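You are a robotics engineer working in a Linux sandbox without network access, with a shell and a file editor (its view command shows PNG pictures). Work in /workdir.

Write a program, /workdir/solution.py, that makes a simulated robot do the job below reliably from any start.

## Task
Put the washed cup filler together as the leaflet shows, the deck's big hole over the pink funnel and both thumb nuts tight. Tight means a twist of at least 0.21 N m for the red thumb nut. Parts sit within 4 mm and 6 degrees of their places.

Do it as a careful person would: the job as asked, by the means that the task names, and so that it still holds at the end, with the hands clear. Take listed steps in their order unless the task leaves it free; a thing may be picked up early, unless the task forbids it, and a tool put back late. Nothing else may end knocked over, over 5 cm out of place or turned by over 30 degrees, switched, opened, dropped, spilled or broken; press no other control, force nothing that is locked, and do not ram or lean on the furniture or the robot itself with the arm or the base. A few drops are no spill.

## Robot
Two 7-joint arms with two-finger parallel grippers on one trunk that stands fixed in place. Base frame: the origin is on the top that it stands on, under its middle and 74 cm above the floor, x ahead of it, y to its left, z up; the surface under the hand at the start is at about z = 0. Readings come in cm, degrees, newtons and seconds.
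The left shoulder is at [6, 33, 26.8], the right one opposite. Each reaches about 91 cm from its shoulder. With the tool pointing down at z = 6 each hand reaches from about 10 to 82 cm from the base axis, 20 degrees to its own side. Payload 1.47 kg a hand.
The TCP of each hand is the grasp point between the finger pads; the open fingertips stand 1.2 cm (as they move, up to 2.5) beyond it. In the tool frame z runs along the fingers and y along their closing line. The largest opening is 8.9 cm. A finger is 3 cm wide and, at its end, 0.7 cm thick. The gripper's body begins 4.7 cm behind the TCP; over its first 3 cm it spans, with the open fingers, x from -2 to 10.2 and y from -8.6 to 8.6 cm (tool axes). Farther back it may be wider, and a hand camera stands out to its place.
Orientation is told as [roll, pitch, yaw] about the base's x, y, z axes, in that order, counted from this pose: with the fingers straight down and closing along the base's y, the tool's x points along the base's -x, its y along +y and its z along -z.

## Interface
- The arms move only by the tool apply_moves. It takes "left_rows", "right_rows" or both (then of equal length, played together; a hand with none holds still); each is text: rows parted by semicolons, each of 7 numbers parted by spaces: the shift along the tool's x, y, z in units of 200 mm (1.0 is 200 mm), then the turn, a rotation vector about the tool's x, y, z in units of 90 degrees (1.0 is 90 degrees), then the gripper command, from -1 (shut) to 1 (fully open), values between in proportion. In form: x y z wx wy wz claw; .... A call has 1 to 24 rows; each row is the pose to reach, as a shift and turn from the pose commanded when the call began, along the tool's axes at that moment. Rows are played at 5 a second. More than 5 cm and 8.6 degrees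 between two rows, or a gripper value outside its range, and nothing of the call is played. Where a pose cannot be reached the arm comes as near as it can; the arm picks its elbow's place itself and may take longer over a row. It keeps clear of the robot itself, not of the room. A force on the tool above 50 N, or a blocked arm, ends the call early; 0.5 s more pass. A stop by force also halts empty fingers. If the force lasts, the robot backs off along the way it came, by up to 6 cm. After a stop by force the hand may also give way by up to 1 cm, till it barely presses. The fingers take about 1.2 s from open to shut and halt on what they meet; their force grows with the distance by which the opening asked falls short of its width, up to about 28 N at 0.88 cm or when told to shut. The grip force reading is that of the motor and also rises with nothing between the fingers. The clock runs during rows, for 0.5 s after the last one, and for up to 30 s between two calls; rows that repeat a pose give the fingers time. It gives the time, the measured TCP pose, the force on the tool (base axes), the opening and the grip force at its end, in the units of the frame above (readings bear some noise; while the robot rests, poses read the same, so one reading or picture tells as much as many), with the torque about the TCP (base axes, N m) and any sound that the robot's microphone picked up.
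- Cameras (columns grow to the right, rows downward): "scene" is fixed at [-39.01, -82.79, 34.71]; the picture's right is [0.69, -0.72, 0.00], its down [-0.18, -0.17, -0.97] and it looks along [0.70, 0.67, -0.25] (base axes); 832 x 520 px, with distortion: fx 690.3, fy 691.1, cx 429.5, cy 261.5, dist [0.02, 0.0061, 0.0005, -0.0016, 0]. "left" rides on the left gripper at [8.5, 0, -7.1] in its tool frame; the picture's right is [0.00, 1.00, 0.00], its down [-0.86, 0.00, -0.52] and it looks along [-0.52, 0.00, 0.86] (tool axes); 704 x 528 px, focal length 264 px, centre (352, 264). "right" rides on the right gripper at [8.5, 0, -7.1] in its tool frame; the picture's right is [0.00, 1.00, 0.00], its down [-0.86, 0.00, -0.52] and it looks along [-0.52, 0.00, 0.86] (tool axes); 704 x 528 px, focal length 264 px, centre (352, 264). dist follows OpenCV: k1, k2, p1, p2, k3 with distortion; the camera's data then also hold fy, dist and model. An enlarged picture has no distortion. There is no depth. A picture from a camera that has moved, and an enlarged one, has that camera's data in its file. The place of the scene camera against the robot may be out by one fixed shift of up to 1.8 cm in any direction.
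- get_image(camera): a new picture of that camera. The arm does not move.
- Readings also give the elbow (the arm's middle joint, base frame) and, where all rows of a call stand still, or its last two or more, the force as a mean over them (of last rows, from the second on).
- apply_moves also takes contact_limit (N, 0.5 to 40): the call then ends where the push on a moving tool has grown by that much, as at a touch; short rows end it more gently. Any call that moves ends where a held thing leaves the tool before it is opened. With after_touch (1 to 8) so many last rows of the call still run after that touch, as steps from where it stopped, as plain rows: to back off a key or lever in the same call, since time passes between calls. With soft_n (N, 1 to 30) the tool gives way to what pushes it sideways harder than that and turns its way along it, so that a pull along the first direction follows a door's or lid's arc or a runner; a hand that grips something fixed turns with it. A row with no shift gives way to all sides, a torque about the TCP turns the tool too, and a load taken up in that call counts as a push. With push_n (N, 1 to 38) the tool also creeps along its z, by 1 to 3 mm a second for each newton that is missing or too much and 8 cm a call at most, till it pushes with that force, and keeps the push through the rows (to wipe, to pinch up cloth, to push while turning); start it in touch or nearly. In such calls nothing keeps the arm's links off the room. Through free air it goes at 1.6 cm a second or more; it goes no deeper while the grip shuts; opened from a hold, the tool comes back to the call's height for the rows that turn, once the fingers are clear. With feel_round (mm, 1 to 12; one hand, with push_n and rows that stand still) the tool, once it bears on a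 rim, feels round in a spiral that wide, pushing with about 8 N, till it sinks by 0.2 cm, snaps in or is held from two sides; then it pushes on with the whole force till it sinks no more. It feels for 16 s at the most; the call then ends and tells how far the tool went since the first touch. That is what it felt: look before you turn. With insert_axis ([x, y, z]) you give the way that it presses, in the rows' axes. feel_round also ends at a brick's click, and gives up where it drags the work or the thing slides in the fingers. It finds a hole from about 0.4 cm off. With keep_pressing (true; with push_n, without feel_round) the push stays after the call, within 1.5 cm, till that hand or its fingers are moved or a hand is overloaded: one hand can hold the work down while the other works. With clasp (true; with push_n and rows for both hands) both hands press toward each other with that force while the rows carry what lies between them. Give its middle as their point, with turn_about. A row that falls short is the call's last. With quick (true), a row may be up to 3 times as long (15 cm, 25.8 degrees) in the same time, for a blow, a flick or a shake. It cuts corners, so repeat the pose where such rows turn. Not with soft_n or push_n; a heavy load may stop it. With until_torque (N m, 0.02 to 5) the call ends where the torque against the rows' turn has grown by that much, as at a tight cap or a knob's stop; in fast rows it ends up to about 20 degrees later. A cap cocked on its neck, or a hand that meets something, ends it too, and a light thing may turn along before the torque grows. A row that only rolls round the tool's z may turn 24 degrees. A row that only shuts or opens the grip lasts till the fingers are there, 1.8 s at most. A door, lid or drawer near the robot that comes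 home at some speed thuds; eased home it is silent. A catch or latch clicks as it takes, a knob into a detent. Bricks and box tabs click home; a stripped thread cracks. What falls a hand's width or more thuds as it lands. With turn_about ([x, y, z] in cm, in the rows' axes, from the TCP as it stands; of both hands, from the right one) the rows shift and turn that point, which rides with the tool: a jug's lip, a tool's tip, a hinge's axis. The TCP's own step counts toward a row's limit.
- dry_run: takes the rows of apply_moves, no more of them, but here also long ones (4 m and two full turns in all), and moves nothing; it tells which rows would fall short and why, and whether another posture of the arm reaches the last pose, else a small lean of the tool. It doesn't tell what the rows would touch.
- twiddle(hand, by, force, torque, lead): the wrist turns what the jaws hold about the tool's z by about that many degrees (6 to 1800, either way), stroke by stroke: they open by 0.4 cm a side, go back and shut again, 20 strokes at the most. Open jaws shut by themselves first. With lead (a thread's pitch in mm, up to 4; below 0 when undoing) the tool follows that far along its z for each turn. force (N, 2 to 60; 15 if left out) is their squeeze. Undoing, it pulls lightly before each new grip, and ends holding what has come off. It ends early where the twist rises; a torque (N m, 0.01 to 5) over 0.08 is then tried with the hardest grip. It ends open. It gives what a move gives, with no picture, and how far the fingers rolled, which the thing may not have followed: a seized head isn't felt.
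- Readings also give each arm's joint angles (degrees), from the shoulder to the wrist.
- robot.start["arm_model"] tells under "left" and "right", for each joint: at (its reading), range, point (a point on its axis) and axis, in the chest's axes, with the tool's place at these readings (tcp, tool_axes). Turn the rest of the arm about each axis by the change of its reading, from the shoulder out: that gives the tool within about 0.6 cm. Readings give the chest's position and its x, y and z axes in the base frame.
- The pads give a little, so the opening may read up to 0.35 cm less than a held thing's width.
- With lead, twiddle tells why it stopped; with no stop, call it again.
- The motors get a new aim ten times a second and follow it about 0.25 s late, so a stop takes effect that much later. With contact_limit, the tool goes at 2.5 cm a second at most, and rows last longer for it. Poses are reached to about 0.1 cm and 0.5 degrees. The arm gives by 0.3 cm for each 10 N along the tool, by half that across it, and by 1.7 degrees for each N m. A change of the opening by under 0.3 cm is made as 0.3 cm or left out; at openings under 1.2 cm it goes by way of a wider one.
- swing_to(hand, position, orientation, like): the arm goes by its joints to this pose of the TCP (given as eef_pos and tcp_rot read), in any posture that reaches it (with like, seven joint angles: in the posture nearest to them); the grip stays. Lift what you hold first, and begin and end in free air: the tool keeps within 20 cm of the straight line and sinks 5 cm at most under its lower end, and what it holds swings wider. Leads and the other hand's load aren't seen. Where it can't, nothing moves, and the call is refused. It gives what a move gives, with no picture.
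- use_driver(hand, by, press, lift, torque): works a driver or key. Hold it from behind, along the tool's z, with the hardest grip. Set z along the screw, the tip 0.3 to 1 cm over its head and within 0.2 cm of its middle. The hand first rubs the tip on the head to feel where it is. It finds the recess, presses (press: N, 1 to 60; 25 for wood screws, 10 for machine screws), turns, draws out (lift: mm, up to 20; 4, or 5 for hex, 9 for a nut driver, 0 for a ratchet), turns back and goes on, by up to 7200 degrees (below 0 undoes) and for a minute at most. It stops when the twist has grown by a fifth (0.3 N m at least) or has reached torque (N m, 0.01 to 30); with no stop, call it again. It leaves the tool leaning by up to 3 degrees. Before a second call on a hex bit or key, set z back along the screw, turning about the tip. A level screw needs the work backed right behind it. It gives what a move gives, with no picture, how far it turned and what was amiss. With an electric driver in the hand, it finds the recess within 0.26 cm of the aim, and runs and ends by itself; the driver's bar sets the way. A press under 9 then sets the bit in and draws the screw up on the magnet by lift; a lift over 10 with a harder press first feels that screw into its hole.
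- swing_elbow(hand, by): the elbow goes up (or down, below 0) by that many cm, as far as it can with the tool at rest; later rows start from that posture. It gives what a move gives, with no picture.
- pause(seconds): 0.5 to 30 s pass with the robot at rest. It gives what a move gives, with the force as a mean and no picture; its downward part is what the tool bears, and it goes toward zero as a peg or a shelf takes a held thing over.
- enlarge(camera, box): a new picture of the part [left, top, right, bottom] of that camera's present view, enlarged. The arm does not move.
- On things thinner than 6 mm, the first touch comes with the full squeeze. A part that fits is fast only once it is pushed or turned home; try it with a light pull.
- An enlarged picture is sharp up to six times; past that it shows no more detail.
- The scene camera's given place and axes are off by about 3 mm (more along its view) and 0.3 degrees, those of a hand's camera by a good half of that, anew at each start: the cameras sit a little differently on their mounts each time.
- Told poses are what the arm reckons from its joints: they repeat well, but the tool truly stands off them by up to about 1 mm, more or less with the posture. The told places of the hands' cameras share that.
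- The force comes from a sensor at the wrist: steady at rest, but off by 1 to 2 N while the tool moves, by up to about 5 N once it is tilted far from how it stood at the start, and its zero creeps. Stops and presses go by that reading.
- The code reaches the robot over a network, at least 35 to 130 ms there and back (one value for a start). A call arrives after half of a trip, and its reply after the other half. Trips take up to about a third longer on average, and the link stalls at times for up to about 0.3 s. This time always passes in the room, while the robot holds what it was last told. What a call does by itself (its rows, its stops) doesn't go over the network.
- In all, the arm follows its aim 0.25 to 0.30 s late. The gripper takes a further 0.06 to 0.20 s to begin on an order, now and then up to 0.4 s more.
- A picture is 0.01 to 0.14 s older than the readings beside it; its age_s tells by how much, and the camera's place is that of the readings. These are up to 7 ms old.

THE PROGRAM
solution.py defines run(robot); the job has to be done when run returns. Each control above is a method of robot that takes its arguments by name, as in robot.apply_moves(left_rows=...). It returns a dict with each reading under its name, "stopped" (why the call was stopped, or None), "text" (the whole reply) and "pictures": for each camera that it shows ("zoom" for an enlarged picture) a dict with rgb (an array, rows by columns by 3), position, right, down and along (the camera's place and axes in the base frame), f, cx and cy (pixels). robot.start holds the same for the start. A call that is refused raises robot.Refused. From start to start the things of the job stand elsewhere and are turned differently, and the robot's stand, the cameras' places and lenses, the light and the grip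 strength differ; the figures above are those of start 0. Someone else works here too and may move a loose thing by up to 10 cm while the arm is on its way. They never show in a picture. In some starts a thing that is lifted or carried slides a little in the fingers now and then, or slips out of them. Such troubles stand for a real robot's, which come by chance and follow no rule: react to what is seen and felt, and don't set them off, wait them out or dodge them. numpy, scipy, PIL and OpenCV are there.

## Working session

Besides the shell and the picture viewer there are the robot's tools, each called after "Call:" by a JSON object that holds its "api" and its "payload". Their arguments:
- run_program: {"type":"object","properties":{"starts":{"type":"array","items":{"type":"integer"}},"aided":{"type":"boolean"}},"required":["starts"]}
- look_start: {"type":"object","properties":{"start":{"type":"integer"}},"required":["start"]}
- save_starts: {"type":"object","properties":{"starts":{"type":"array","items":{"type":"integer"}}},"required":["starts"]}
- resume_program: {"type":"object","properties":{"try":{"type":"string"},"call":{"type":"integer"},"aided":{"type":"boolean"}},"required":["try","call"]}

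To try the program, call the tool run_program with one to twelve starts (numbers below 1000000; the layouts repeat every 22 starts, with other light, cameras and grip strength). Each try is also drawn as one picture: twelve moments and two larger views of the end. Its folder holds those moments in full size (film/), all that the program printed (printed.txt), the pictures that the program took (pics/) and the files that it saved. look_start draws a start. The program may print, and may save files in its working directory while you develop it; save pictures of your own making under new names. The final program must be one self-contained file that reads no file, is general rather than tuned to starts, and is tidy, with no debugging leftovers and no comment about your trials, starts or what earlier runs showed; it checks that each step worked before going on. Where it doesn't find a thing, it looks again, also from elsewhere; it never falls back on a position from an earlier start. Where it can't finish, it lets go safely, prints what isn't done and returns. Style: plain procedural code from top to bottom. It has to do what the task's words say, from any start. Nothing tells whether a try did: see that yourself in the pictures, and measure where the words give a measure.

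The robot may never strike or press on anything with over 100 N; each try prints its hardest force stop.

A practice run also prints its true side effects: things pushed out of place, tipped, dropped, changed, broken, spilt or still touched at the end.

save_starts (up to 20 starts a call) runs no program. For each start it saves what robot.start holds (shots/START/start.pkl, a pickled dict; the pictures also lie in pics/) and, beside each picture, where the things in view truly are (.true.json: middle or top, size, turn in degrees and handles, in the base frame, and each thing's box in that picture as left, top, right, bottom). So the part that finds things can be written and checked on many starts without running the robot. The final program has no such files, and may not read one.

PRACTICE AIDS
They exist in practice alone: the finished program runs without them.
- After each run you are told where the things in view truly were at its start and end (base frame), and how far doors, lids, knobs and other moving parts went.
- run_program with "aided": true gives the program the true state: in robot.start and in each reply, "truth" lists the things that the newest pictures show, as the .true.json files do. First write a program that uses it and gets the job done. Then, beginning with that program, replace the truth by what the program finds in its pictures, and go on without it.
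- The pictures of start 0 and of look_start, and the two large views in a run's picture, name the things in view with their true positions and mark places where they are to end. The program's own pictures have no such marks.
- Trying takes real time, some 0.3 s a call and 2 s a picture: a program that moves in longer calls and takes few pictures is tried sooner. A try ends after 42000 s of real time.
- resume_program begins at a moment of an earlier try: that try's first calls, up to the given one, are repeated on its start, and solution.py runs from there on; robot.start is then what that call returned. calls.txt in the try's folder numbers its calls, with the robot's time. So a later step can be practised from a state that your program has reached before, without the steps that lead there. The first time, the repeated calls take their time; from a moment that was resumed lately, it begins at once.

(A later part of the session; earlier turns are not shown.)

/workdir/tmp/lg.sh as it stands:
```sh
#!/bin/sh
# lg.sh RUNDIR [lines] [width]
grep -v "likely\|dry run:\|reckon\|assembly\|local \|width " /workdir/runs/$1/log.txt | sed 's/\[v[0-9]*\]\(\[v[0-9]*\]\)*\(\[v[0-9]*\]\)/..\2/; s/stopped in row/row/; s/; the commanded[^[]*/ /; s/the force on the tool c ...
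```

```bash
cd /workdir && wc -l src/*.py && cat src/60_job.py
```

```text
   77 src/00_head.py
   69 src/10_shapes.py
  183 src/20_edges.py
  254 src/25_motion.py
  195 src/30_vision.py
  313 src/35_search.py
  199 src/50_plan.py
  518 src/60_job.py
 1808 total
# ---------------------------------------------------------------- taking a part and setting it down

def recheck_near(hand, spot):
    """Looks whether the things near the spot are still where they were seen. Returns whether they are."""
    view, unchanged = look(hand), True
    for part in [the('frame'), *loose_parts()]:
        near = math.dist(middle_of(part)[:2], spot) < 25
        whole = in_sight(view, moved(part['pose'], FILLINGS[part['kind']])).all()
        if near and whole and in_the_open(view, part, other_parts(part)).mean() > 0.7:
            enough = GOOD_FIT - 0.2 * part['seated']
            found, score = refit([view], part, 0.8)
            if score < enough + 0.1:
                found, score = refit([look_at(hand, part)], part, 0.8)
                note('   recheck', part['kind'], np.round(part['pose'][:2, 3], 1), 'fit %.2f' % score)  #D
            if score < enough:
                lose(part)
                unchanged = False
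            elif not part['seated']:
                part['pose'] = found['pose']
    return unchanged


def holding(hand):
    return state['opening'][hand] == 0 and reading(hand, 'grip_width') > 0.3


def reach_down(hand, part, grasp):
    """Lowers the open fingers round the part. If one meets a low neighbour, they first draw the part away from that."""
    for last_try in (False, True):
        goal = part['pose'] @ grasp
        if not feel(hand, goal, 0.5):
            return
        short = gap(tool_pose(hand), goal)[0]
        move(hand, raised(state['aim'][hand], 0.2))
        if short < 0.5:
            return
        width, obstacles = state['opening'][hand], obstacle_points(part)
        side = max((0, -DRAG, DRAG), key=lambda side: clearance(hand, goal @ shift(0, side, 0), width, obstacles))
        if last_try or short > 1.4 or clearance(hand, goal, width, obstacles) > 0.8 or not side:
            raise Trouble('the hand did not get down to the %s' % part['kind'])
        start = state['aim'][hand]
        feel(hand, shift(*side * goal[:2, 1], 0) @ start, 0.25, 4)
        part['pose'] = shift(*(state['aim'][hand] - start)[:2, 3], 0) @ part['pose']
        note('   DRAGGED', side, np.round((state['aim'][hand] - start)[:3, 3], 2), 'short', round(short, 2))  #D


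def take(part, hand, grasp, home):
    """Grips the part. Home is where it is to be set down, should it not go to its place."""
    kind = part['kind']
    width, opening, height, _ = GRIPS[kind]
    hover = shift(0, 0, BOUNDS[kind][1, 2] - height + 2)
    if has_fallen(part):
        hover = shift(*-5 * (part['pose'] @ grasp)[:3, 2])
    state['opening'][hand] = opening
    over = above(hand, hover @ part['pose'] @ grasp, TRAVEL_HEIGHT)
    travel(hand, over, over[2, 3])
    if not recheck_near(hand, middle_of(part)[:2]):
        raise Trouble('something near the %s has been moved' % kind)
    part['tried'].append((hand, bearing(hand, part['pose'] @ grasp)[2]))
    move(hand, hover @ part['pose'] @ grasp)
    found, score = refit([look_at(hand, part, 1.0)], part, 1.0)
    note('   before grasp', np.round(found['pose'][:3, 3], 2), 'moved', np.round(gap(found['pose'], part['pose']), 2), 'fit %.2f' % score)  #D
    if score < GOOD_FIT:
        lose(part)
        raise Trouble('the %s is no longer where it was seen' % kind)
    part['pose'] = found['pose']
    goal = part['pose'] @ grasp
    if clearance(hand, goal, opening, obstacle_points(part)) < 0.7:
        opening = width + LOOSENING
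        set_opening(hand, opening)
        note('   narrow')  #D
    move(hand, between(hover @ goal, goal, 1 / np.linalg.norm(hover[:3, 3])), 1.0)
    reach_down(hand, part, grasp)
    held = inverse(tool_pose(hand)) @ part['pose']
    set_opening(hand, 0)
    note('   width', reading(hand, 'grip_width'), reading(hand, 'grip_force'), reading(hand, 'force'))  #D
    if abs(reading(hand, 'grip_width') - width) > 0.5:
        set_opening(hand, opening)
        lose(part)
        raise Trouble('the fingers missed the %s' % kind)
    state['load'] = dict(hand=hand, part=part, held=held, taken=held, home=part['pose'] if home is None else home)


def lift(hand, part):
    start = state['aim'][hand]
    stopped = feel(hand, raised(start, 2.4), 0.6, 14)
    if stopped:
        if 'left the tool' not in stopped:
            let_go(hand, part['kind'])
        raise Trouble('the %s did not come up with the hand' % part['kind'])
    move(hand, raised(start, lift_off(part)), 2.5)


def held_part():
    """The part in the fingers, with its pose brought up to date."""
    load = state['load']
    load['part']['pose'] = tool_pose(load['hand']) @ load['held']
    return load['part']


def carry(goal):
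    load = state['load']
    follow(load['hand'], low_way(load['hand'], load['part'], load['held'], goal))


def measure_in_hand(view):
    """Measures how the part lies in the fingers. Returns whether it could be made out."""
    part = held_part()
    pads = view['tool'] @ shift(0, 0, fingertip(view['width']) - 0.7)
    turn = 6 if part['kind'] in PERIODS else 1
    motion, score = fit([view], [part], pads, [0, 0.15, 0.3, 1, 0, turn], other_parts(part))
    distance = gap(motion @ pads, pads)[0]
    if score < GOOD_FIT + 0.2 or distance > 0.17 or is_wide(part['kind']) or part['stray']:
        motion, score = fit([view], [part], pads, [0.6, 0.15, 0.6, 1, 6, turn], other_parts(part))
    if score < GOOD_FIT + 0.15:
        wider = fit([view], [part], pads, [1.2, 0.2, 1.8, 2, 25, 2 * turn], other_parts(part))
        motion, score = max((motion, score), wider, key=lambda result: result[1])
    d = inverse(pads) @ motion @ pads; note('   in hand', np.round(d[:3, 3], 2), np.round(rotation_vector(d), 1), 'fit %.2f' % score, reading(state['load']['hand'], 'grip_width'))  #D
    if score > GOOD_FIT - 0.1:
        part['pose'] = motion @ part['pose']
        state['load']['held'] = inverse(view['tool']) @ part['pose']
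    return score > GOOD_FIT - 0.1


def let_go(hand, kind):
    set_opening(hand, max(state['opening'][hand], GRIPS[kind][0] + LOOSENING))
    state['load'] = None
    bring_up(hand)


def set_down():
    """Sets the held part down at its home."""
    load = state['load']
    hand = load['hand']
    carry(raised(load['home'], 4.5) @ inverse(load['held']))
    measure_in_hand(look_at(hand, held_part()))
    goal = load['home'] @ inverse(load['held'])
    if not feel(hand, raised(goal, 0.8), 0.5):
        feel(hand, raised(goal, -0.6), 0.1, 3)
    part = held_part()
    note('   set down', np.round(part['pose'][:3, 3], 2), round(tilt_of(part['pose']), 1), reading(hand, 'force'))  #D
    if gap(part['pose'], load['home'])[0] < 0.7 and tilt_of(load['home']) < 3:
        part['pose'] = load['home']
    else:
        lose(part)
    let_go(hand, part['kind'])


def room_between(*two):
    return cdist(*(moved(part['pose'], OUTLINES[part['kind']]) for part in two)).min()


def rearrange(part):
    """Stands the part up at a free and handy spot, or lays it down there, or else moves a neighbour out of the way."""
    view = look_from(*lookouts_over(middle_of(part)[:2])[0])
    choices = [(part, LEANS, 30)]
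    if has_fallen(part):
        choices = [(part, STANDING_UP_LEANS, 17), (part, LAYING_DOWN_LEANS, 30), (part, STANDING_UP_LEANS, 30)]
    for other in sorted(loose_parts(), key=lambda other: room_between(other, part))[1:4]:
        if room_between(other, part) < 9 and not other['aside']:
            choices.append((other, LAYING_DOWN_LEANS if has_fallen(other) else LEANS, 30))
    for thing, leans, limit in choices:
        for spot in free_spots(view, thing):
            way = choose_grasp(thing, spot, leans, limit)
            if way:
                hand, grasp, turn = way
                take(thing, hand, grasp, spot @ turn)
                lift(hand, thing)
                set_down()
                thing['tried'], thing['aside'], part['tried'] = [], thing is not part, []
                return
    lose(part)
    raise Trouble('no way was found to take the %s' % part['kind'])


# ---------------------------------------------------------------- putting a part in its place

STEPS = [  # the part, the part that its place is measured from, its place there, and the height at which it engages
    ('funnel', 'frame', standing(*RING, 7.0), 2.4),
    *[('leg', 'frame', standing(*pin, 1.0), 1.8) for pin in PINS],
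    ('deck', 'frame', standing(0, 0, 12.52), 7.2),
    ('cup wheel', 'frame', standing(0, 0, 13.14), 6.55),
    *[('tube', 'cup wheel', standing(*cup, 0), 0.8) for cup in CUPS],
    ('cover wheel', 'cup wheel', standing(0, 0, 2.17), 4.4),
    ('bridge', 'frame', standing(5.2, 0, 17.5), 2.2),
    *[('nut', 'frame', standing(*rod, 18.5), 1.2) for rod in RODS],
    ('hopper', 'frame', standing(5.2, 0, 16.3), 2.2)]
KEYED_HEIGHTS = {'deck': 1.2, 'cover wheel': 1.5}
LET_GO_HEIGHTS = {'tube': 0.65, 'nut': 0.55}
NUT_TORQUE = 0.3


def present_seat():
    """The place of the part whose turn it is. The cover is turned like the cup wheel, but runs on the frame's rod."""
    kind, base, place, _ = STEPS[state['step']]
    seat = the(base)['pose'] @ place
    if kind == 'cover wheel':
        seat[:2, 3] = the('frame')['pose'][:2, 3]
    return seat


def locate_assembly(hand):
    """Measures anew where the frame stands, and where the wheels on it are and how far they are turned."""
    view, found = look_at(hand, the('frame'), 1.0), False
    for turning in (True, False):
        group = [part for part in assembly() if (part['kind'] in TURNING) == turning]
        if group:
            axes, others = the('frame')['pose'], other_parts(*group)
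            if found:
                motion, score = fine_fit([view], group, axes, [0.1, 0.1, 0, 0, 0, 1], others, (0.25, 0.15, 0.08))
            else:
                motion, score = fit([view], group, axes, [0.6, 0.6, 0, 0, 0, 6 if turning else 2], others)
            if turning and score < GOOD_FIT + 0.1:
                wider = fit([view], group, axes, [0.3, 0.3, 0, 0, 0, 30], others)
                motion, score = max((motion, score), wider, key=lambda result: result[1])
            note('   assembly', turning, np.round((motion @ group[0]['pose'])[:2, 3], 2), round(yaw_of(motion @ group[0]['pose']), 2), 'fit %.2f' % score)  #D
            if score > GOOD_FIT - 0.1:
                slide = np.eye(4) if found else shift(*(motion @ axes - axes)[:3, 3])
                for part in assembly():
                    part['pose'] = (motion if (part['kind'] in TURNING) == turning else slide) @ part['pose']
                found = True
    if not found:
        lose(the('frame'))
        raise Trouble('the frame is not where it was seen')


def check_hold(view):
    """Makes sure that the part still lies in the fingers well enough to be put in its place."""
    load = state['load']
    kind = load['part']['kind']
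    if not measure_in_hand(view):
        raise Trouble('the %s is not in the fingers as it was taken' % kind)
    pads = shift(0, 0, 2)
    distance, angle = gap(load['held'] @ inverse(load['taken']) @ pads, pads)
    if distance > 1.2 or angle > 10 or kind == 'nut' and (distance > 0.45 or angle > 3.5):
        raise Trouble('the %s has slid in the fingers' % kind)


def carry_over(seat):
    """Carries the part to where both it and the assembly can be seen, and measures the two."""
    hand, held = state['load']['hand'], state['load']['held']
    height = carrying_height(inverse(held))
    over = above(hand, seat @ inverse(held), height)
    if is_wide(held_part()['kind']):
        sides = [over @ shift(0, side, 0) for side in (-17, 17)]
        sides.sort(key=lambda pose: abs(bearing(hand, pose)[0] - 40) + 100 * (abs(bearing(hand, pose)[2] - 180) > 150))
        over = next((pose for pose in sides if in_reach(hand, [(pose, height), (over, height)])), over)
    carry(over)
    check_hold(look_at(hand, held_part()))
    locate_assembly(hand)


def press_home(hand, goal):
    """Lowers the tool to the goal, giving way to pushes from the side. Returns how far above the goal it ends."""
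    at_rest = np.array(reading(hand, 'force'))
    for _ in range(10):
        start, before = state['aim'][hand], tool_pose(hand)[2, 3]
        give = 0.02 * np.clip(reading(hand, 'force') - at_rest, -6, 6)
        goal, start = (shift(*give[:2], 0) @ pose for pose in (goal, start))
        stopped = play(hand, [start] + line(start, raised(goal, -0.2), 0.25), contact_limit=6)
        left = tool_pose(hand)[2, 3] - goal[2, 3]
        stuck = before - tool_pose(hand)[2, 3] < 0.05 and np.hypot(*give[:2]) < 0.025
        if not stopped or left < 0.2 or stuck or 'left the tool' in stopped:
            break
    note('   pressed, left %.2f' % left, reading(hand, 'force'), reading(hand, 'wrist_torque'))  #D
    return left


def feel_round(hand, goal):
    """Lets the held part feel for its place on what it bears on. Returns how far above the goal the tool ends."""
    down = [float(value) for value in -state['aim'][hand][2, :3]]
    command('apply_moves', **rows_for(hand, [state['aim'][hand]] * 2), push_n=8, feel_round=5, insert_axis=down)
    state['aim'][hand] = tool_pose(hand)
    note('   felt round, left %.2f' % (tool_pose(hand)[2, 3] - goal[2, 3]), state['readings']['stopped'], state['readings'].get('the %s tool went since the first touch' % hand), reading(hand, 'force'))  #D
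    return tool_pose(hand)[2, 3] - goal[2, 3]


def lower(hand, goal):
    """Lowers the held part, feeling for its place if it catches. Returns how far above the goal the tool ends."""
    left = press_home(hand, goal)
    return feel_round(hand, goal) if left > 0.3 and holding(hand) else left


def insert(hand, seat):
    """Lowers the held part onto the seat. Returns how far short it ends.

    A part that has to meet pegs or tubes may turn in the fingers on its rod, so it is lined up again just above them.
    """
    kind, goal = held_part()['kind'], seat @ inverse(state['load']['held'])
    if kind not in KEYED_HEIGHTS:
        return lower(hand, raised(goal, LET_GO_HEIGHTS.get(kind, 0)))
    left = lower(hand, raised(goal, KEYED_HEIGHTS[kind]))
    if left > 0.3 or not holding(hand):
        return left + KEYED_HEIGHTS[kind]
    check_hold(look_at(hand, held_part()))
    pose = held_part()['pose']
    turn = wrapped(yaw_of(seat) - yaw_of(pose))
    note('   turn on rod', round(turn, 1)); turn += TWIST.pop(state['step'], 0)  #D
    feel(hand, twisted(shift(*pose[:3, 3]), [0, 0, 0, 0, 0, turn])[0] @ state['aim'][hand], 0.5)
    return press_home(hand, raised(state['aim'][hand], seat[2, 3] - pose[2, 3]))


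def put(hand, turn):
    """Puts the held part in its place."""
    kind, _, _, entry = STEPS[state['step']]
    carry_over(present_seat() @ turn)
    seat = present_seat() @ turn
    travel(hand, raised(seat, SAFE_HEIGHT - seat[2, 3]) @ inverse(state['load']['held']), SAFE_HEIGHT)
    for aside in ((0, 0, 0), (0, 0, 0), (0.12, 0, 2), (-0.12, 0, -2), (0, 0.12, 0), (0, -0.12, 0)):
        seat = present_seat() @ turn
        move(hand, raised(seat, entry + 1.0) @ inverse(state['load']['held']), 2)
        view = look_at(hand, held_part(), 0.8 if is_wide(kind) else 2.0)
        check_hold(view)
        if not is_wide(kind):
            motion, score = fine_fit([view], assembly(), seat, [0.1, 0.1, 0, 0, 0, 0], [held_part()], (0.2, 0.12, 0.08))
            note('   local', np.round(motion[:3, 3], 2), 'fit %.2f' % score)  #D
            show([view], displaced(motion, assembly()), [held_part()], score)  #D
            if score < GOOD_FIT - 0.15:
                locate_assembly(hand)
            seat = present_seat() @ turn if score < GOOD_FIT - 0.15 else motion @ seat
        seat = seat @ standing(*aside[:2], 0, aside[2])
        seat = shift(*MISS.pop(state['step'], (0, 0)), 0) @ seat  #D
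        move(hand, raised(seat, entry + 0.6) @ inverse(state['load']['held']), 0.5)
        left = insert(hand, seat)
        if not holding(hand):
            raise Trouble('the %s slipped out of the fingers' % kind)
        if left <= 0.3:
            return
        stopped = feel(hand, raised(state['aim'][hand], max(0.5, entry + 0.8 - left)), 0.3, 18)
        if stopped and 'force' in stopped:
            return
    raise Trouble('the %s does not go into its place' % kind)


def wheel_turn():
    """How far the cup wheel is turned from where one of its cups lies over the funnel."""
    return wrapped(yaw_of(the('cup wheel')['pose']) - yaw_of(the('frame')['pose']), 60)


def line_up_wheels(hand):
    """Turns the held cover, and with it the tubes and the cup wheel, until a tube stands over the funnel."""
    note('   wheel turn', round(wheel_turn(), 1))  #D
    if abs(wheel_turn()) > 2.5:
        back = twisted(the('frame')['pose'], [0, 0, 0, 0, 0, -wheel_turn()])[0]
        if not feel(hand, back @ state['aim'][hand], 0.5):
            for part in assembly():
                if part['kind'] in TURNING:
                    part['pose'] = back @ part['pose']


def twiddle(hand, by, **options):
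    """Turns the held nut along its thread. Returns why that ended early, if it did."""
    reply = command('twiddle', hand=hand, by=by, force=15, lead=math.copysign(1.0, by), **options)
    note('   twiddle', reply['stopped'], reply['fingers rolled'], reply['strokes'], reading(hand, 'eef_pos'), reading(hand, 'tcp_rot'), reading(hand, 'grip_width'), reply['text'][-330:].replace('\n', ' | '))  #D
    state['aim'][hand], state['opening'][hand] = tool_pose(hand), reading(hand, 'grip_width')
    return reply['stopped']


def tighten(hand):
    """Screws the held nut down. Returns whether it came tight."""
    for _ in range(6):
        stopped = twiddle(hand, 1800, torque=NUT_TORQUE) or ''
        if 'rose to the torque' in stopped or reading(hand, 'grip_width') < 1:
            break
    return 'rose to the torque' in stopped


def unscrew(hand):
    """Takes the held nut off its thread."""
    for _ in range(6):
        if twiddle(hand, -1800, torque=3 * NUT_TORQUE):
            break
    set_opening(hand, 0)


def sits(hand, part, seat):
    """Looks whether the part that has been let go sits in its place."""
    part['pose'] = seat
    turn = 5 if part['kind'] in PERIODS else 0
    motion, score = fit([look_at(hand, part)], [part], seat, [0.15, 0.15, 0.7, 2, 2, turn], other_parts(part))
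    distance, angle = gap(motion @ seat, seat)
    d = inverse(seat) @ motion @ seat; note('   check', np.round(d[:3, 3], 2), np.round(rotation_vector(d), 1), 'fit %.2f' % score)  #D
    if DOUBT.get(state['step']): DOUBT[state['step']] -= 1; return False  #D
    level = tilt_of(motion) < (1.6 if part['kind'] in PERIODS else 4.5)
    in_line = part['kind'] != 'cover wheel' or abs(wheel_turn() + yaw_of(motion)) < 4.5
    return score > GOOD_FIT and distance < 0.38 and angle < 4.5 and level and in_line


def check_seated(hand, part, turn):
    """Makes sure that the part sits in its place, with a second look from another side where there is doubt."""
    if sits(hand, part, present_seat() @ turn):
        return
    distance, direction, winding = bearing(hand, state['aim'][hand])
    height, winding = max(state['aim'][hand][2, 3], 30), winding + math.copysign(70, 180 - winding)
    travel(hand, about_shoulder(hand, min(distance, 58), direction, height, winding), height)
    locate_assembly(hand)
    if not sits(hand, part, present_seat() @ turn):
        lose(part)
        raise Trouble('the %s does not sit in its place' % part['kind'])


# ---------------------------------------------------------------- the job

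MOST_FAILURES = 10


def next_part(kind):
    """The loose part of that kind that is to go in next: first one that is in the way, last one that gave trouble."""
    if len(state['lost']) > state['surveyed for'] and not all_found():
        survey()
    for attempt in range(4):
        wanted = 'frame' if is_wanted('frame') else None if loose_parts(kind) else kind
        if wanted and attempt == 3:
            raise NotFound('the %s was not found' % wanted)
        if wanted:
            survey()
    for hand in HANDS:
        if not state['calibrated'][hand]:
            calibrate(hand)
    frame = middle_of(the('frame'))[:2]
    return max(loose_parts(kind), key=lambda part: (math.dist(middle_of(part)[:2], frame) < 11, -len(part['tried']),
                                                    min(bearing(hand, part['pose'])[0] for hand in HANDS)))


def do_step():
    kind = STEPS[state['step']][0]
    note('==', state['step'], kind, 'time', round(state['readings']['time']), 'calls', state['calls']); keep_state(); shove()  #D
    for _ in range(5):
        part = next_part(kind)
        way = not has_fallen(part) and choose_grasp(part, present_seat(), [0] if kind == 'nut' else LEANS)
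        if way:
            break
        rearrange(part)
    else:
        raise Trouble('no way was found to take the %s to its place' % kind)
    hand, grasp, turn = way
    take(part, hand, grasp, None)
    if kind == 'nut' and gap(part['pose'], present_seat())[0] < 0.8:
        unscrew(hand)
    lift(hand, part)
    if inject(hand, kind, present_seat() @ turn): pass  #D
    put(hand, turn)
    if SPIN.get(state['step']): move(hand, twisted(the('frame')['pose'], [0, 0, 0, 0, 0, SPIN.pop(state['step'])])[0] @ state['aim'][hand], 0.5)  #D
    if kind == 'cover wheel':
        line_up_wheels(hand)
    tight = kind != 'nut' or tighten(hand)
    let_go(hand, kind)
    check_seated(hand, part, turn)
    if not tight:
        raise Trouble('the nut did not come tight')
    part['seated'] = True


def recover():
    """Frees the hands and brings them up."""
    command('pause', seconds=1.0)
    if state['load'] and holding(state['load']['hand']):
        unflip(state['load']['hand'])
        set_down()
    elif state['load']:
        lose(held_part())
        state['load'] = None
    for hand in HANDS:
        if state['aim'][hand][2, 3] < TRAVEL_HEIGHT - 1:
            bring_up(hand)


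def withdraw():
    """Lets go of anything still held, on whatever lies below it, and takes both hands out of the way."""
    if state['load']:
        hand = state['load']['hand']
        feel(hand, raised(state['aim'][hand], -underside(held_part())), 0.5, 4)
        let_go(hand, held_part()['kind'])
    for hand in HANDS:
        park(hand)


def begin(robot):
    start = robot.start
    state.update({'robot': robot, 'readings': start, 'parts': [], 'load': None, 'step': 0, 'surveys': 0, 'lost': [],
                  'surveyed for': -1, 'frame lost': False, 'far edge': 60,
                  'harmless': np.zeros(TABLE_CELLS.shape[:2], bool)})
    for name in ('aim', 'opening', 'shoulder', 'mount', 'f', 'camera error', 'calibrated', 'parked'):
        state[name] = {}
    if resumed(robot): return  #D
    state['calls'] = 0  #D
    for hand in HANDS:
        state['aim'][hand] = tool_pose(hand)
        state['opening'][hand] = FULL_OPENING
        state['shoulder'][hand] = np.array(start['arm_model'][hand]['point'][0][:2])
        state['mount'][hand] = inverse(tool_pose(hand)) @ camera_pose(start['pictures'][hand])
        state['f'][hand] = start['pictures'][hand]['f']
        state['camera error'][hand] = np.eye(4)
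        state['calibrated'][hand] = state['parked'][hand] = False


def run(robot):
    begin(robot)
    failures = 0
    while state['step'] < len(STEPS) and failures < MOST_FAILURES:
        try:
            if failures:
                recover()
            do_step()
            state['step'], failures = state['step'] + 1, 0
            if state['step'] == 16 and VERIFY: verify()  #D
            if state['step'] == STOP_AT: return  #D
        except Trouble as trouble:
            note('TROUBLE', trouble)  #D
            print('Step %d: %s.' % (state['step'] + 1, trouble))
            failures += MOST_FAILURES if isinstance(trouble, NotFound) else 1
    if state['step'] < len(STEPS):
        print('Not done. Still to be fitted: %s.' % ', '.join(step[0] for step in STEPS[state['step']:]))
    for action in (recover, withdraw) if failures else (withdraw,):
        try:
            action()
        except Trouble as trouble:
            print('While taking the hands away, %s.' % trouble)
```

```bash
cd /workdir && cat src/00_head.py src/25_motion.py; cat tmp/dev.py; cat build.sh resume.sh
```

```text
"""Puts the cup filler together. Lengths are in cm, angles in degrees, poses are 4 x 4 matrices."""
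import math

import cv2
import numpy as np
from scipy.spatial.distance import cdist
from scipy.spatial.transform import Rotation

HANDS = ('left', 'right')
state = {}


class Trouble(Exception):
    """A step did not work as meant."""


class NotFound(Trouble):
    """A part is nowhere to be seen."""


# ---------------------------------------------------------------- poses

def shift(x, y, z):
    pose = np.eye(4)
    pose[:3, 3] = x, y, z
    return pose


def spin(x, y, z):
    """The turn by a rotation vector."""
    pose = np.eye(4)
    pose[:3, :3] = Rotation.from_rotvec([x, y, z], degrees=True).as_matrix()
    return pose


def standing(x, y, z, yaw=0.0):
    return shift(x, y, z) @ spin(0, 0, yaw)


def yaw_of(pose):
    return math.degrees(math.atan2(-pose[0, 1], pose[1, 1]))


def tilt_of(pose):
    return math.degrees(math.acos(np.clip(pose[2, 2], -1, 1)))


def rotation_vector(pose):
    return Rotation.from_matrix(pose[:3, :3]).as_rotvec(degrees=True)


def wrapped(angle, period=360.0):
    return (angle + period / 2) % period - period / 2


def inverse(pose):
    return np.linalg.inv(pose)


def moved(pose, points):
    return points @ pose[:3, :3].T + pose[:3, 3]


def gap(a, b):
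    """The distance and the angle between two poses."""
    return np.linalg.norm(a[:3, 3] - b[:3, 3]), np.linalg.norm(rotation_vector(inverse(a) @ b))


def between(a, b, share):
    pose = a @ spin(*rotation_vector(inverse(a) @ b) * share)
    pose[:3, 3] = a[:3, 3] + (b[:3, 3] - a[:3, 3]) * share
    return pose


DOWN = spin(0, 180, 0)


# ---------------------------------------------------------------- moving the arms

SIDE = {'left': 1, 'right': -1}
SAFE_HEIGHT = 22.0
TRAVEL_HEIGHT = 24.5


def command(name, **arguments):
    state['calls'] = state.get('calls', 0) + 1  #D
    try:
        reply = getattr(state['robot'], name)(**arguments)
    except state['robot'].Refused as refusal:
        raise Trouble('the robot refused a call (%s)' % refusal)
    if 'left_eef_pos' in reply:
        state['readings'] = reply
    if 'leant' in reply.get('text', ''): note('   LEANT', [l for l in reply['text'].split('\n') if 'leant' in l], state['calls'])  #D
    if name == 'apply_moves': _joints.write('%d %s\n' % (state['calls'], [(reply[h + '_eef_pos'], reply[h + '_tcp_rot'], reply[h + '_joint angles']) for h in HANDS if h + '_rows' in arguments])); _joints.flush()  #D
    if reply.get('heard'): note('   heard', reply['heard'], reply.get('time'))  #D
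    return reply


def reading(hand, name):
    return state['readings'][hand + '_' + name]


def tool_pose(hand):
    pose = shift(*reading(hand, 'eef_pos'))
    pose[:3, :3] = Rotation.from_euler('xyz', reading(hand, 'tcp_rot'), degrees=True).as_matrix()
    return pose @ DOWN


def other_hand(hand):
    return HANDS[1 - HANDS.index(hand)]


def bearing(hand, pose):
    """The pose's distance and direction from the shoulder, and how far the wrist is wound there."""
    dx, dy = pose[:2, 3] - state['shoulder'][hand]
    direction = math.degrees(math.atan2(dy, dx))
    return math.hypot(dx, dy), direction, SIDE[hand] * (yaw_of(pose) - direction) % 360


def present_winding(hand):
    by_joint = reading(hand, 'joint angles')[6] + 180
    return by_joint + wrapped(bearing(hand, state['aim'][hand])[2] - by_joint)


def about_shoulder(hand, distance, direction, height, winding):
    """The upright tool pose with that bearing."""
    turned = standing(*state['shoulder'][hand], height, direction)
    return turned @ standing(distance, 0, 0, SIDE[hand] * winding) @ DOWN


def upright(pose):
    return standing(*pose[:3, 3], yaw_of(pose)) @ DOWN


def line(start, end, step=4.0):
    distance, angle = gap(start, end)
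    count = max(1, math.ceil(distance / step - 1e-6), math.ceil(angle / 7.81))
    return [between(start, end, (k + 1) / count) for k in range(count)]


def wall_room(pose):
    """How far the hand at that pose keeps from the wall behind the table's far edge."""
    return state['far edge'] + 1 - moved(pose, hand_corners(4))[:, 0].max()


def off_the_wall(pose):
    return shift(min(0, wall_room(pose)), 0, 0) @ pose


def arc(hand, start, end, winding):
    """The way round the shoulder from start to end, which never winds the wrist past its stops."""
    first = np.array([*bearing(hand, start)[:2], start[2, 3], winding])
    distance, direction, end_winding = bearing(hand, end)
    last = np.array([distance, direction, end[2, 3], end_winding])
    leans = [inverse(about_shoulder(hand, *place)) @ pose for place, pose in ((first, start), (last, end))]
    count = 1
    while True:
        shares = np.arange(count + 1) / count
        poses = [off_the_wall(about_shoulder(hand, *(first + (last - first) * s)) @ between(*leans, s)) for s in shares]
        excess = (np.array([gap(a, b) for a, b in zip(poses, poses[1:])]) / [4.0, 7.8]).max()
        if excess <= 1:
            return poses[1:]
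        count = math.ceil(count * excess)


def raised(pose, rise):
    return shift(0, 0, rise) @ pose


def above(hand, pose, height):
    """The pose, brought up to at least that height, and to where the arm has room and reach there."""
    outward, height = pose[:2, 3] - state['shoulder'][hand], max(height, pose[2, 3])
    distance = np.linalg.norm(outward)
    handy = np.clip(distance, 21, 70.5 - (height / 12) ** 2)
    return off_the_wall(shift(*outward * (handy / distance - 1), height - pose[2, 3]) @ pose)


def route(hand, start, end, winding, height):
    """The three stretches from start to end: up to the height, across and down."""
    up, over = above(hand, start, height), above(hand, end, height)
    winding += wrapped(bearing(hand, up)[2] - winding)
    return [line(start, up), arc(hand, up, over, winding), line(over, end)]


def rows_for(hand, poses):
    back = inverse(state['aim'][hand])
    claw = np.clip(2 * state['opening'][hand] / FULL_OPENING - 1, -1, 1)
    rows = [[*(back @ pose)[:3, 3] / 20, *rotation_vector(back @ pose) / 90, claw] for pose in poses]
    return {hand + '_rows': '; '.join(' '.join('%.6f' % value for value in row) for row in rows)}


def nearest_on(way, pose):
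    """That pose on the way which lies nearest to the given one."""
    choices = [between(a, b, share) for a, b in zip(way, way[1:]) for share in np.linspace(0, 1, 21)]
    return min(choices, key=lambda choice: math.dist(choice[:3, 3], pose[:3, 3]))


def play(hand, poses, **options):
    """Passes through the poses. Returns why the robot stopped early, if it did."""
    for first in range(0, len(poses), 24):
        some = poses[first:first + 24]
        stopped = command('apply_moves', **rows_for(hand, some), **options)['stopped']
        distance, angle = gap(some[-1], tool_pose(hand))
        if not stopped and (distance > (1 if options else 0.7) or angle > 4):
            stopped = 'out of reach'
        if stopped:
            note('   stopped:', stopped[:100], reading(hand, 'force'), reading(hand, 'eef_pos'))  #D
            way, pose = [state['aim'][hand], *some], tool_pose(hand)
            state['aim'][hand] = nearest_on(way, pose) if "on the row's line" in stopped else pose
            return stopped
        state['aim'][hand] = some[-1]
    return None


def reckon(hand):
    """In free air, draws the reckoned aim toward the measured pose."""
    distance, angle = gap(state['aim'][hand], tool_pose(hand))
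    if distance > 0.2 or angle > 0.6: note('   reckon', round(distance, 2), round(angle, 2))  #D
    share = 1 if distance > 0.2 or angle > 0.6 else 0.35
    state['aim'][hand] = between(state['aim'][hand], tool_pose(hand), share)


def follow(hand, poses):
    """Passes through poses in free air. Backs off from anything that blocks the way."""
    way = [state['aim'][hand], *poses]
    stopped = play(hand, poses)
    if stopped and 'blocked' in stopped:
        reached = np.argmin([sum(gap(pose, tool_pose(hand))) for pose in way])
        play(hand, line(state['aim'][hand], way[max(0, reached - 1)], 1))
    if stopped:
        raise Trouble('the %s arm did not get where it was sent (%s)' % (hand, stopped))
    reckon(hand)


def move(hand, goal, step=4.0):
    follow(hand, line(state['aim'][hand], goal, step))


def travel(hand, goal, height=TRAVEL_HEIGHT):
    follow(hand, sum(route(hand, state['aim'][hand], goal, present_winding(hand), height), []))


def feel(hand, goal, step, limit=6):
    """Moves straight toward the goal until something is touched. Returns why it stopped early, if it did."""
    return play(hand, line(state['aim'][hand], goal, step), contact_limit=limit)


def in_reach(hand, goals):
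    """Whether the arm can travel to each of the goals in turn; each comes with the height for the way there."""
    poses, winding = [state['aim'][hand]], present_winding(hand)
    for goal, height in goals:
        up, across, down = route(hand, poses[-1], goal, winding, height)
        way = [up[-1], *across[::-1][::len(across) // 4 + 1][::-1], down[-1]] if height else [goal]
        poses += [pose for last, pose in zip([poses[-1], *way], way) if max(gap(last, pose)) > 0.01]
        winding = bearing(hand, across[-1])[2]
    try:
        text = command('dry_run', **rows_for(hand, poses[1:] or poses))['text']
    except Trouble:
        note('   dry run refused')  #D
        return False
    if 'every row is in reach' not in text: note('   dry run:', [np.round(bearing(hand, g)).tolist() for g, h in goals], len(poses) - 1, text[:160])  #D
    return 'every row is in reach' in text


def set_opening(hand, width):
    state['opening'][hand] = width
    return play(hand, [state['aim'][hand]])


def bring_up(hand):
    """Brings the hand up. If the arm can't do that directly, the hand first moves out and then comes upright."""
    start = state['aim'][hand]
    free = raised(start, 3)
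    if play(hand, line(start, free, 1) + line(free, above(hand, raised(free, 3), TRAVEL_HEIGHT))):
        start = state['aim'][hand]
        feel(hand, between(start, above(hand, raised(start, 6), 0), 0.3), 0.5)
        move(hand, upright(above(hand, state['aim'][hand], TRAVEL_HEIGHT)), 1.5)
    reckon(hand)


def untwist(hand):
    """Turns the first and third joints back against each other, at a pose where the upper arm stands upright."""
    direction = bearing(hand, state['aim'][hand])[1]
    travel(hand, about_shoulder(hand, 45, np.clip(direction, -45, 45), 40, np.clip(present_winding(hand), 90, 270)), 30)
    first, _, third, fourth, _, sixth, seventh = reading(hand, 'joint angles')
    command('swing_to', hand=hand, position=reading(hand, 'eef_pos'), orientation=reading(hand, 'tcp_rot'),
            like=[wrapped(first + third), 0, 0, fourth, 0, sixth, seventh])
    note('   untwisted', third, reading(hand, 'joint angles'), state['readings']['stopped'])  #D
    state['aim'][hand] = tool_pose(hand)


def unflip(hand):
    """Brings the wrist back if it has flipped over, as it may when the hand comes in line with the forearm."""
    if abs(reading(hand, 'joint angles')[4]) > 90:
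        bring_up(hand)
        move(hand, upright(above(hand, state['aim'][hand], 32)))
    if abs(reading(hand, 'joint angles')[4]) > 90:
        _, direction, winding = bearing(hand, state['aim'][hand])
        winding = float(np.clip(winding, 40, 320))
        goal = about_shoulder(hand, 38, direction, 38, winding)
        command('swing_to', hand=hand, position=goal[:3, 3].tolist(), orientation=[0, 0, yaw_of(goal)],
                like=[-SIDE[hand] * direction, 0, 0, 110, 0, 85, winding - 180])
        note('   UNFLIPPED', reading(hand, 'joint angles'), state['readings']['stopped'])  #D
        state['aim'][hand] = tool_pose(hand)


def raise_elbow(hand):
    """Swings the elbow back to the middle, where the wrist has all its room to turn."""
    unflip(hand)
    last = np.inf
    while 15 < abs(reading(hand, 'joint angles')[2]) < last - 4:
        last = abs(reading(hand, 'joint angles')[2])
        command('swing_elbow', hand=hand, by=20)
        reckon(hand)
    if abs(reading(hand, 'joint angles')[2]) > 45:
        untwist(hand)


def park(hand):
    if not state['parked'][hand]:
        unflip(hand)
        travel(hand, about_shoulder(hand, 30, SIDE[hand] * 45, 38, np.clip(present_winding(hand), 70, 290)), 30)
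        state['parked'][hand] = True


def clear_way_for(hand):
    park(other_hand(hand))
    state['parked'][hand] = False
    raise_elbow(hand)




# ---- development only
import time as _time, pickle as _pickle, base64 as _b64
RESUME = None
_log = open('log.txt', 'w')
_joints = open('joints.txt', 'w')
_shown = [0]
def note(*words):
    print(*words, file=_log, flush=True)
def show(views, parts, others, score, prior=None):
    for view in views:
        if view['f'] < 300 and score > 0.7: continue
        im = np.ascontiguousarray(view['rgb'][..., ::-1])
        if len(parts) == 1 and prior:
            with open('v%03d.pkl' % _shown[0], 'wb') as f:
                _pickle.dump(dict(jpg=cv2.imencode('.jpg', im, [1, 93])[1], kind=parts[0]['kind'], pose=parts[0]['pose'], prior=prior[0]['pose'], others=others,
                                  **{k: view[k] for k in ('f', 'centre', 'width', 'told', 'camera', 'tool')}), f)
        e = group_edges(view, parts, others)
        if len(e) > 10:
            ok = edge_planes(view, e, np.eye(4), 0.06)[0]
            for u, k in zip(project(view, e[:, :3])[0] - .5, ok):
                cv2.circle(im, (int(u[0] * 8), int(u[1] * 8)), 8, (0, 255, 255) if k else (255, 0, 255), -1, cv2.LINE_AA, 3)
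        cv2.putText(im, '%d %s %.2f' % (_shown[0], parts[0]['kind'], score), (5, 20), 0, .7, (255, 255, 0), 2)
        cv2.imwrite('v%03d.jpg' % _shown[0], im, [1, 80])
        _log.write('[v%d]' % _shown[0]); _shown[0] += 1
INJECT, MISS, DOUBT, STOP_AT = {}, {}, {}, None
SHOVE, TWIST, SPIN = {}, {}, {}
def shove():
    for kind, dx, dy, yaw in SHOVE.pop(state['step'], []):
        group = assembly() if kind == 'frame' else loose_parts(kind)[:1]
        m = group[0]['pose'] @ standing(dx, dy, 0, yaw) @ inverse(group[0]['pose'])
        for part in group: part['pose'] = m @ part['pose']
def inject(hand, kind, seat):
    plan = INJECT.pop(state['step'], None)
    if plan:
        share, tilt = plan
        held = state['load']['held']; height = carrying_height(inverse(held))
        way = low_way(hand, state['load']['part'], held, above(hand, seat @ inverse(held), height))
        k = int(len(way) * share)
        if tilt:
            follow(hand, way[:k]); move(hand, raised(state['aim'][hand], max(0, 9 - underside(held_part())))); move(hand, state['aim'][hand] @ spin(0, tilt, 0)); set_opening(hand, GRIPS[kind][0] + 2)
        else:
            first = max(0, k - 6); follow(hand, way[:first]); some = way[first:k + 4]
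            rows = rows_for(hand, some)[hand + '_rows'].split('; ')
            claw = 2 * (GRIPS[kind][0] + 2) / FULL_OPENING - 1
            rows = [r if i < k - first - 2 else r.rsplit(' ', 1)[0] + ' %.4f' % claw for i, r in enumerate(rows)]
            command('apply_moves', **{hand + '_rows': '; '.join(rows)}); state['aim'][hand] = tool_pose(hand)
            set_opening(hand, GRIPS[kind][0] + 2)
        set_opening(hand, 0)
        note('INJECTED', plan, reading(hand, 'eef_pos'))
        raise Trouble('injected drop')
def keep_state():
    with open('state%d.pkl' % state['calls'], 'wb') as f:
        _pickle.dump({k: ({a: b for a, b in v.items() if a != 'pictures'} if k == 'readings' else v) for k, v in state.items() if k != 'robot'}, f)
CHAOS = 0
def resumed(robot):
    if CHAOS:
        r = np.random.default_rng(int(robot.start['pictures']['left']['rgb'].sum()))
        INJECT.update({k: (round(r.uniform(0.1, 1.0), 2), 0) for k in range(17) if r.random() < CHAOS}); note('CHAOS', INJECT)
    if RESUME:
        state.update(_pickle.loads(_b64.b64decode(RESUME)))
        state['surveyed for'] = max(0, state['surveyed for'])
        for p in state['parts']: p.setdefault('aside', False)
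        if 'left_eef_pos' in robot.start: state['readings'] = robot.start
        if state['far edge'] == 60: state['far edge'] = 69
    return bool(RESUME)
np.set_printoptions(suppress=True, linewidth=200)

VERIFY = False
def verify():
    for nut in [p for p in assembly() if p['kind'] == 'nut']:
        hand, grasp, turn = choose_grasp(dict(nut, tried=[]) if 0 else nut, nut['pose'], [0], 99)
        take(nut, hand, grasp, None)
        zero = command('pause', seconds=0.6)[hand + '_wrist_torque'][2]; y0 = reading(hand, 'tcp_rot')[2]; out = []
        for k in range(14):
            play(hand, [state['aim'][hand] @ spin(0, 0, 1.5)] * 2)
            t = reading(hand, 'wrist_torque')[2] - zero; out.append((round(wrapped(reading(hand, 'tcp_rot')[2] - y0), 1), round(t, 2)))
            if abs(t) > 0.3: break
        note('VERIFY', out)
        let_go(hand, 'nut')
#!/bin/sh
# dev build: ./build.sh ; final: ./build.sh final
cd /workdir
if [ "$1" = final ]; then cat src/*.py | grep -v '#D$' > solution.py; else cat src/*.py tmp/dev.py > solution.py; [ -n "$1" ] && echo "$1" >> solution.py; fi
python3 -m py_compile solution.py && wc -l solution.py
#!/bin/sh
# ./resume.sh runs/NNN_startS CALL
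cd /workdir; ./build.sh; echo "RESUME = '$(base64 -w0 $1/state$2.pkl)'" >> solution.py
```

```bash
cd /workdir && ls runs | tail -12; sh tmp/lg.sh runs/038_start47 40 200 | tail -40; ls runs/038_start47/state*
```

```text
033_start31
034_start31
035_start31
036_start33
037_start33
037_start44
037_start46
037_start47
037_start49
037_start51
037_start52
038_start47
runs/038_start47/state187.pkl
runs/038_start47/state222.pkl
runs/038_start47/state232.pkl
runs/038_start47/state264.pkl
runs/038_start47/state286.pkl
runs/038_start47/state312.pkl
runs/038_start47/state333.pkl
runs/038_start47/state356.pkl
runs/038_start47/state380.pkl
runs/038_start47/state407.pklgrep: /workdir/runs/runs/038_start47/log.txt: No such file or directory
```

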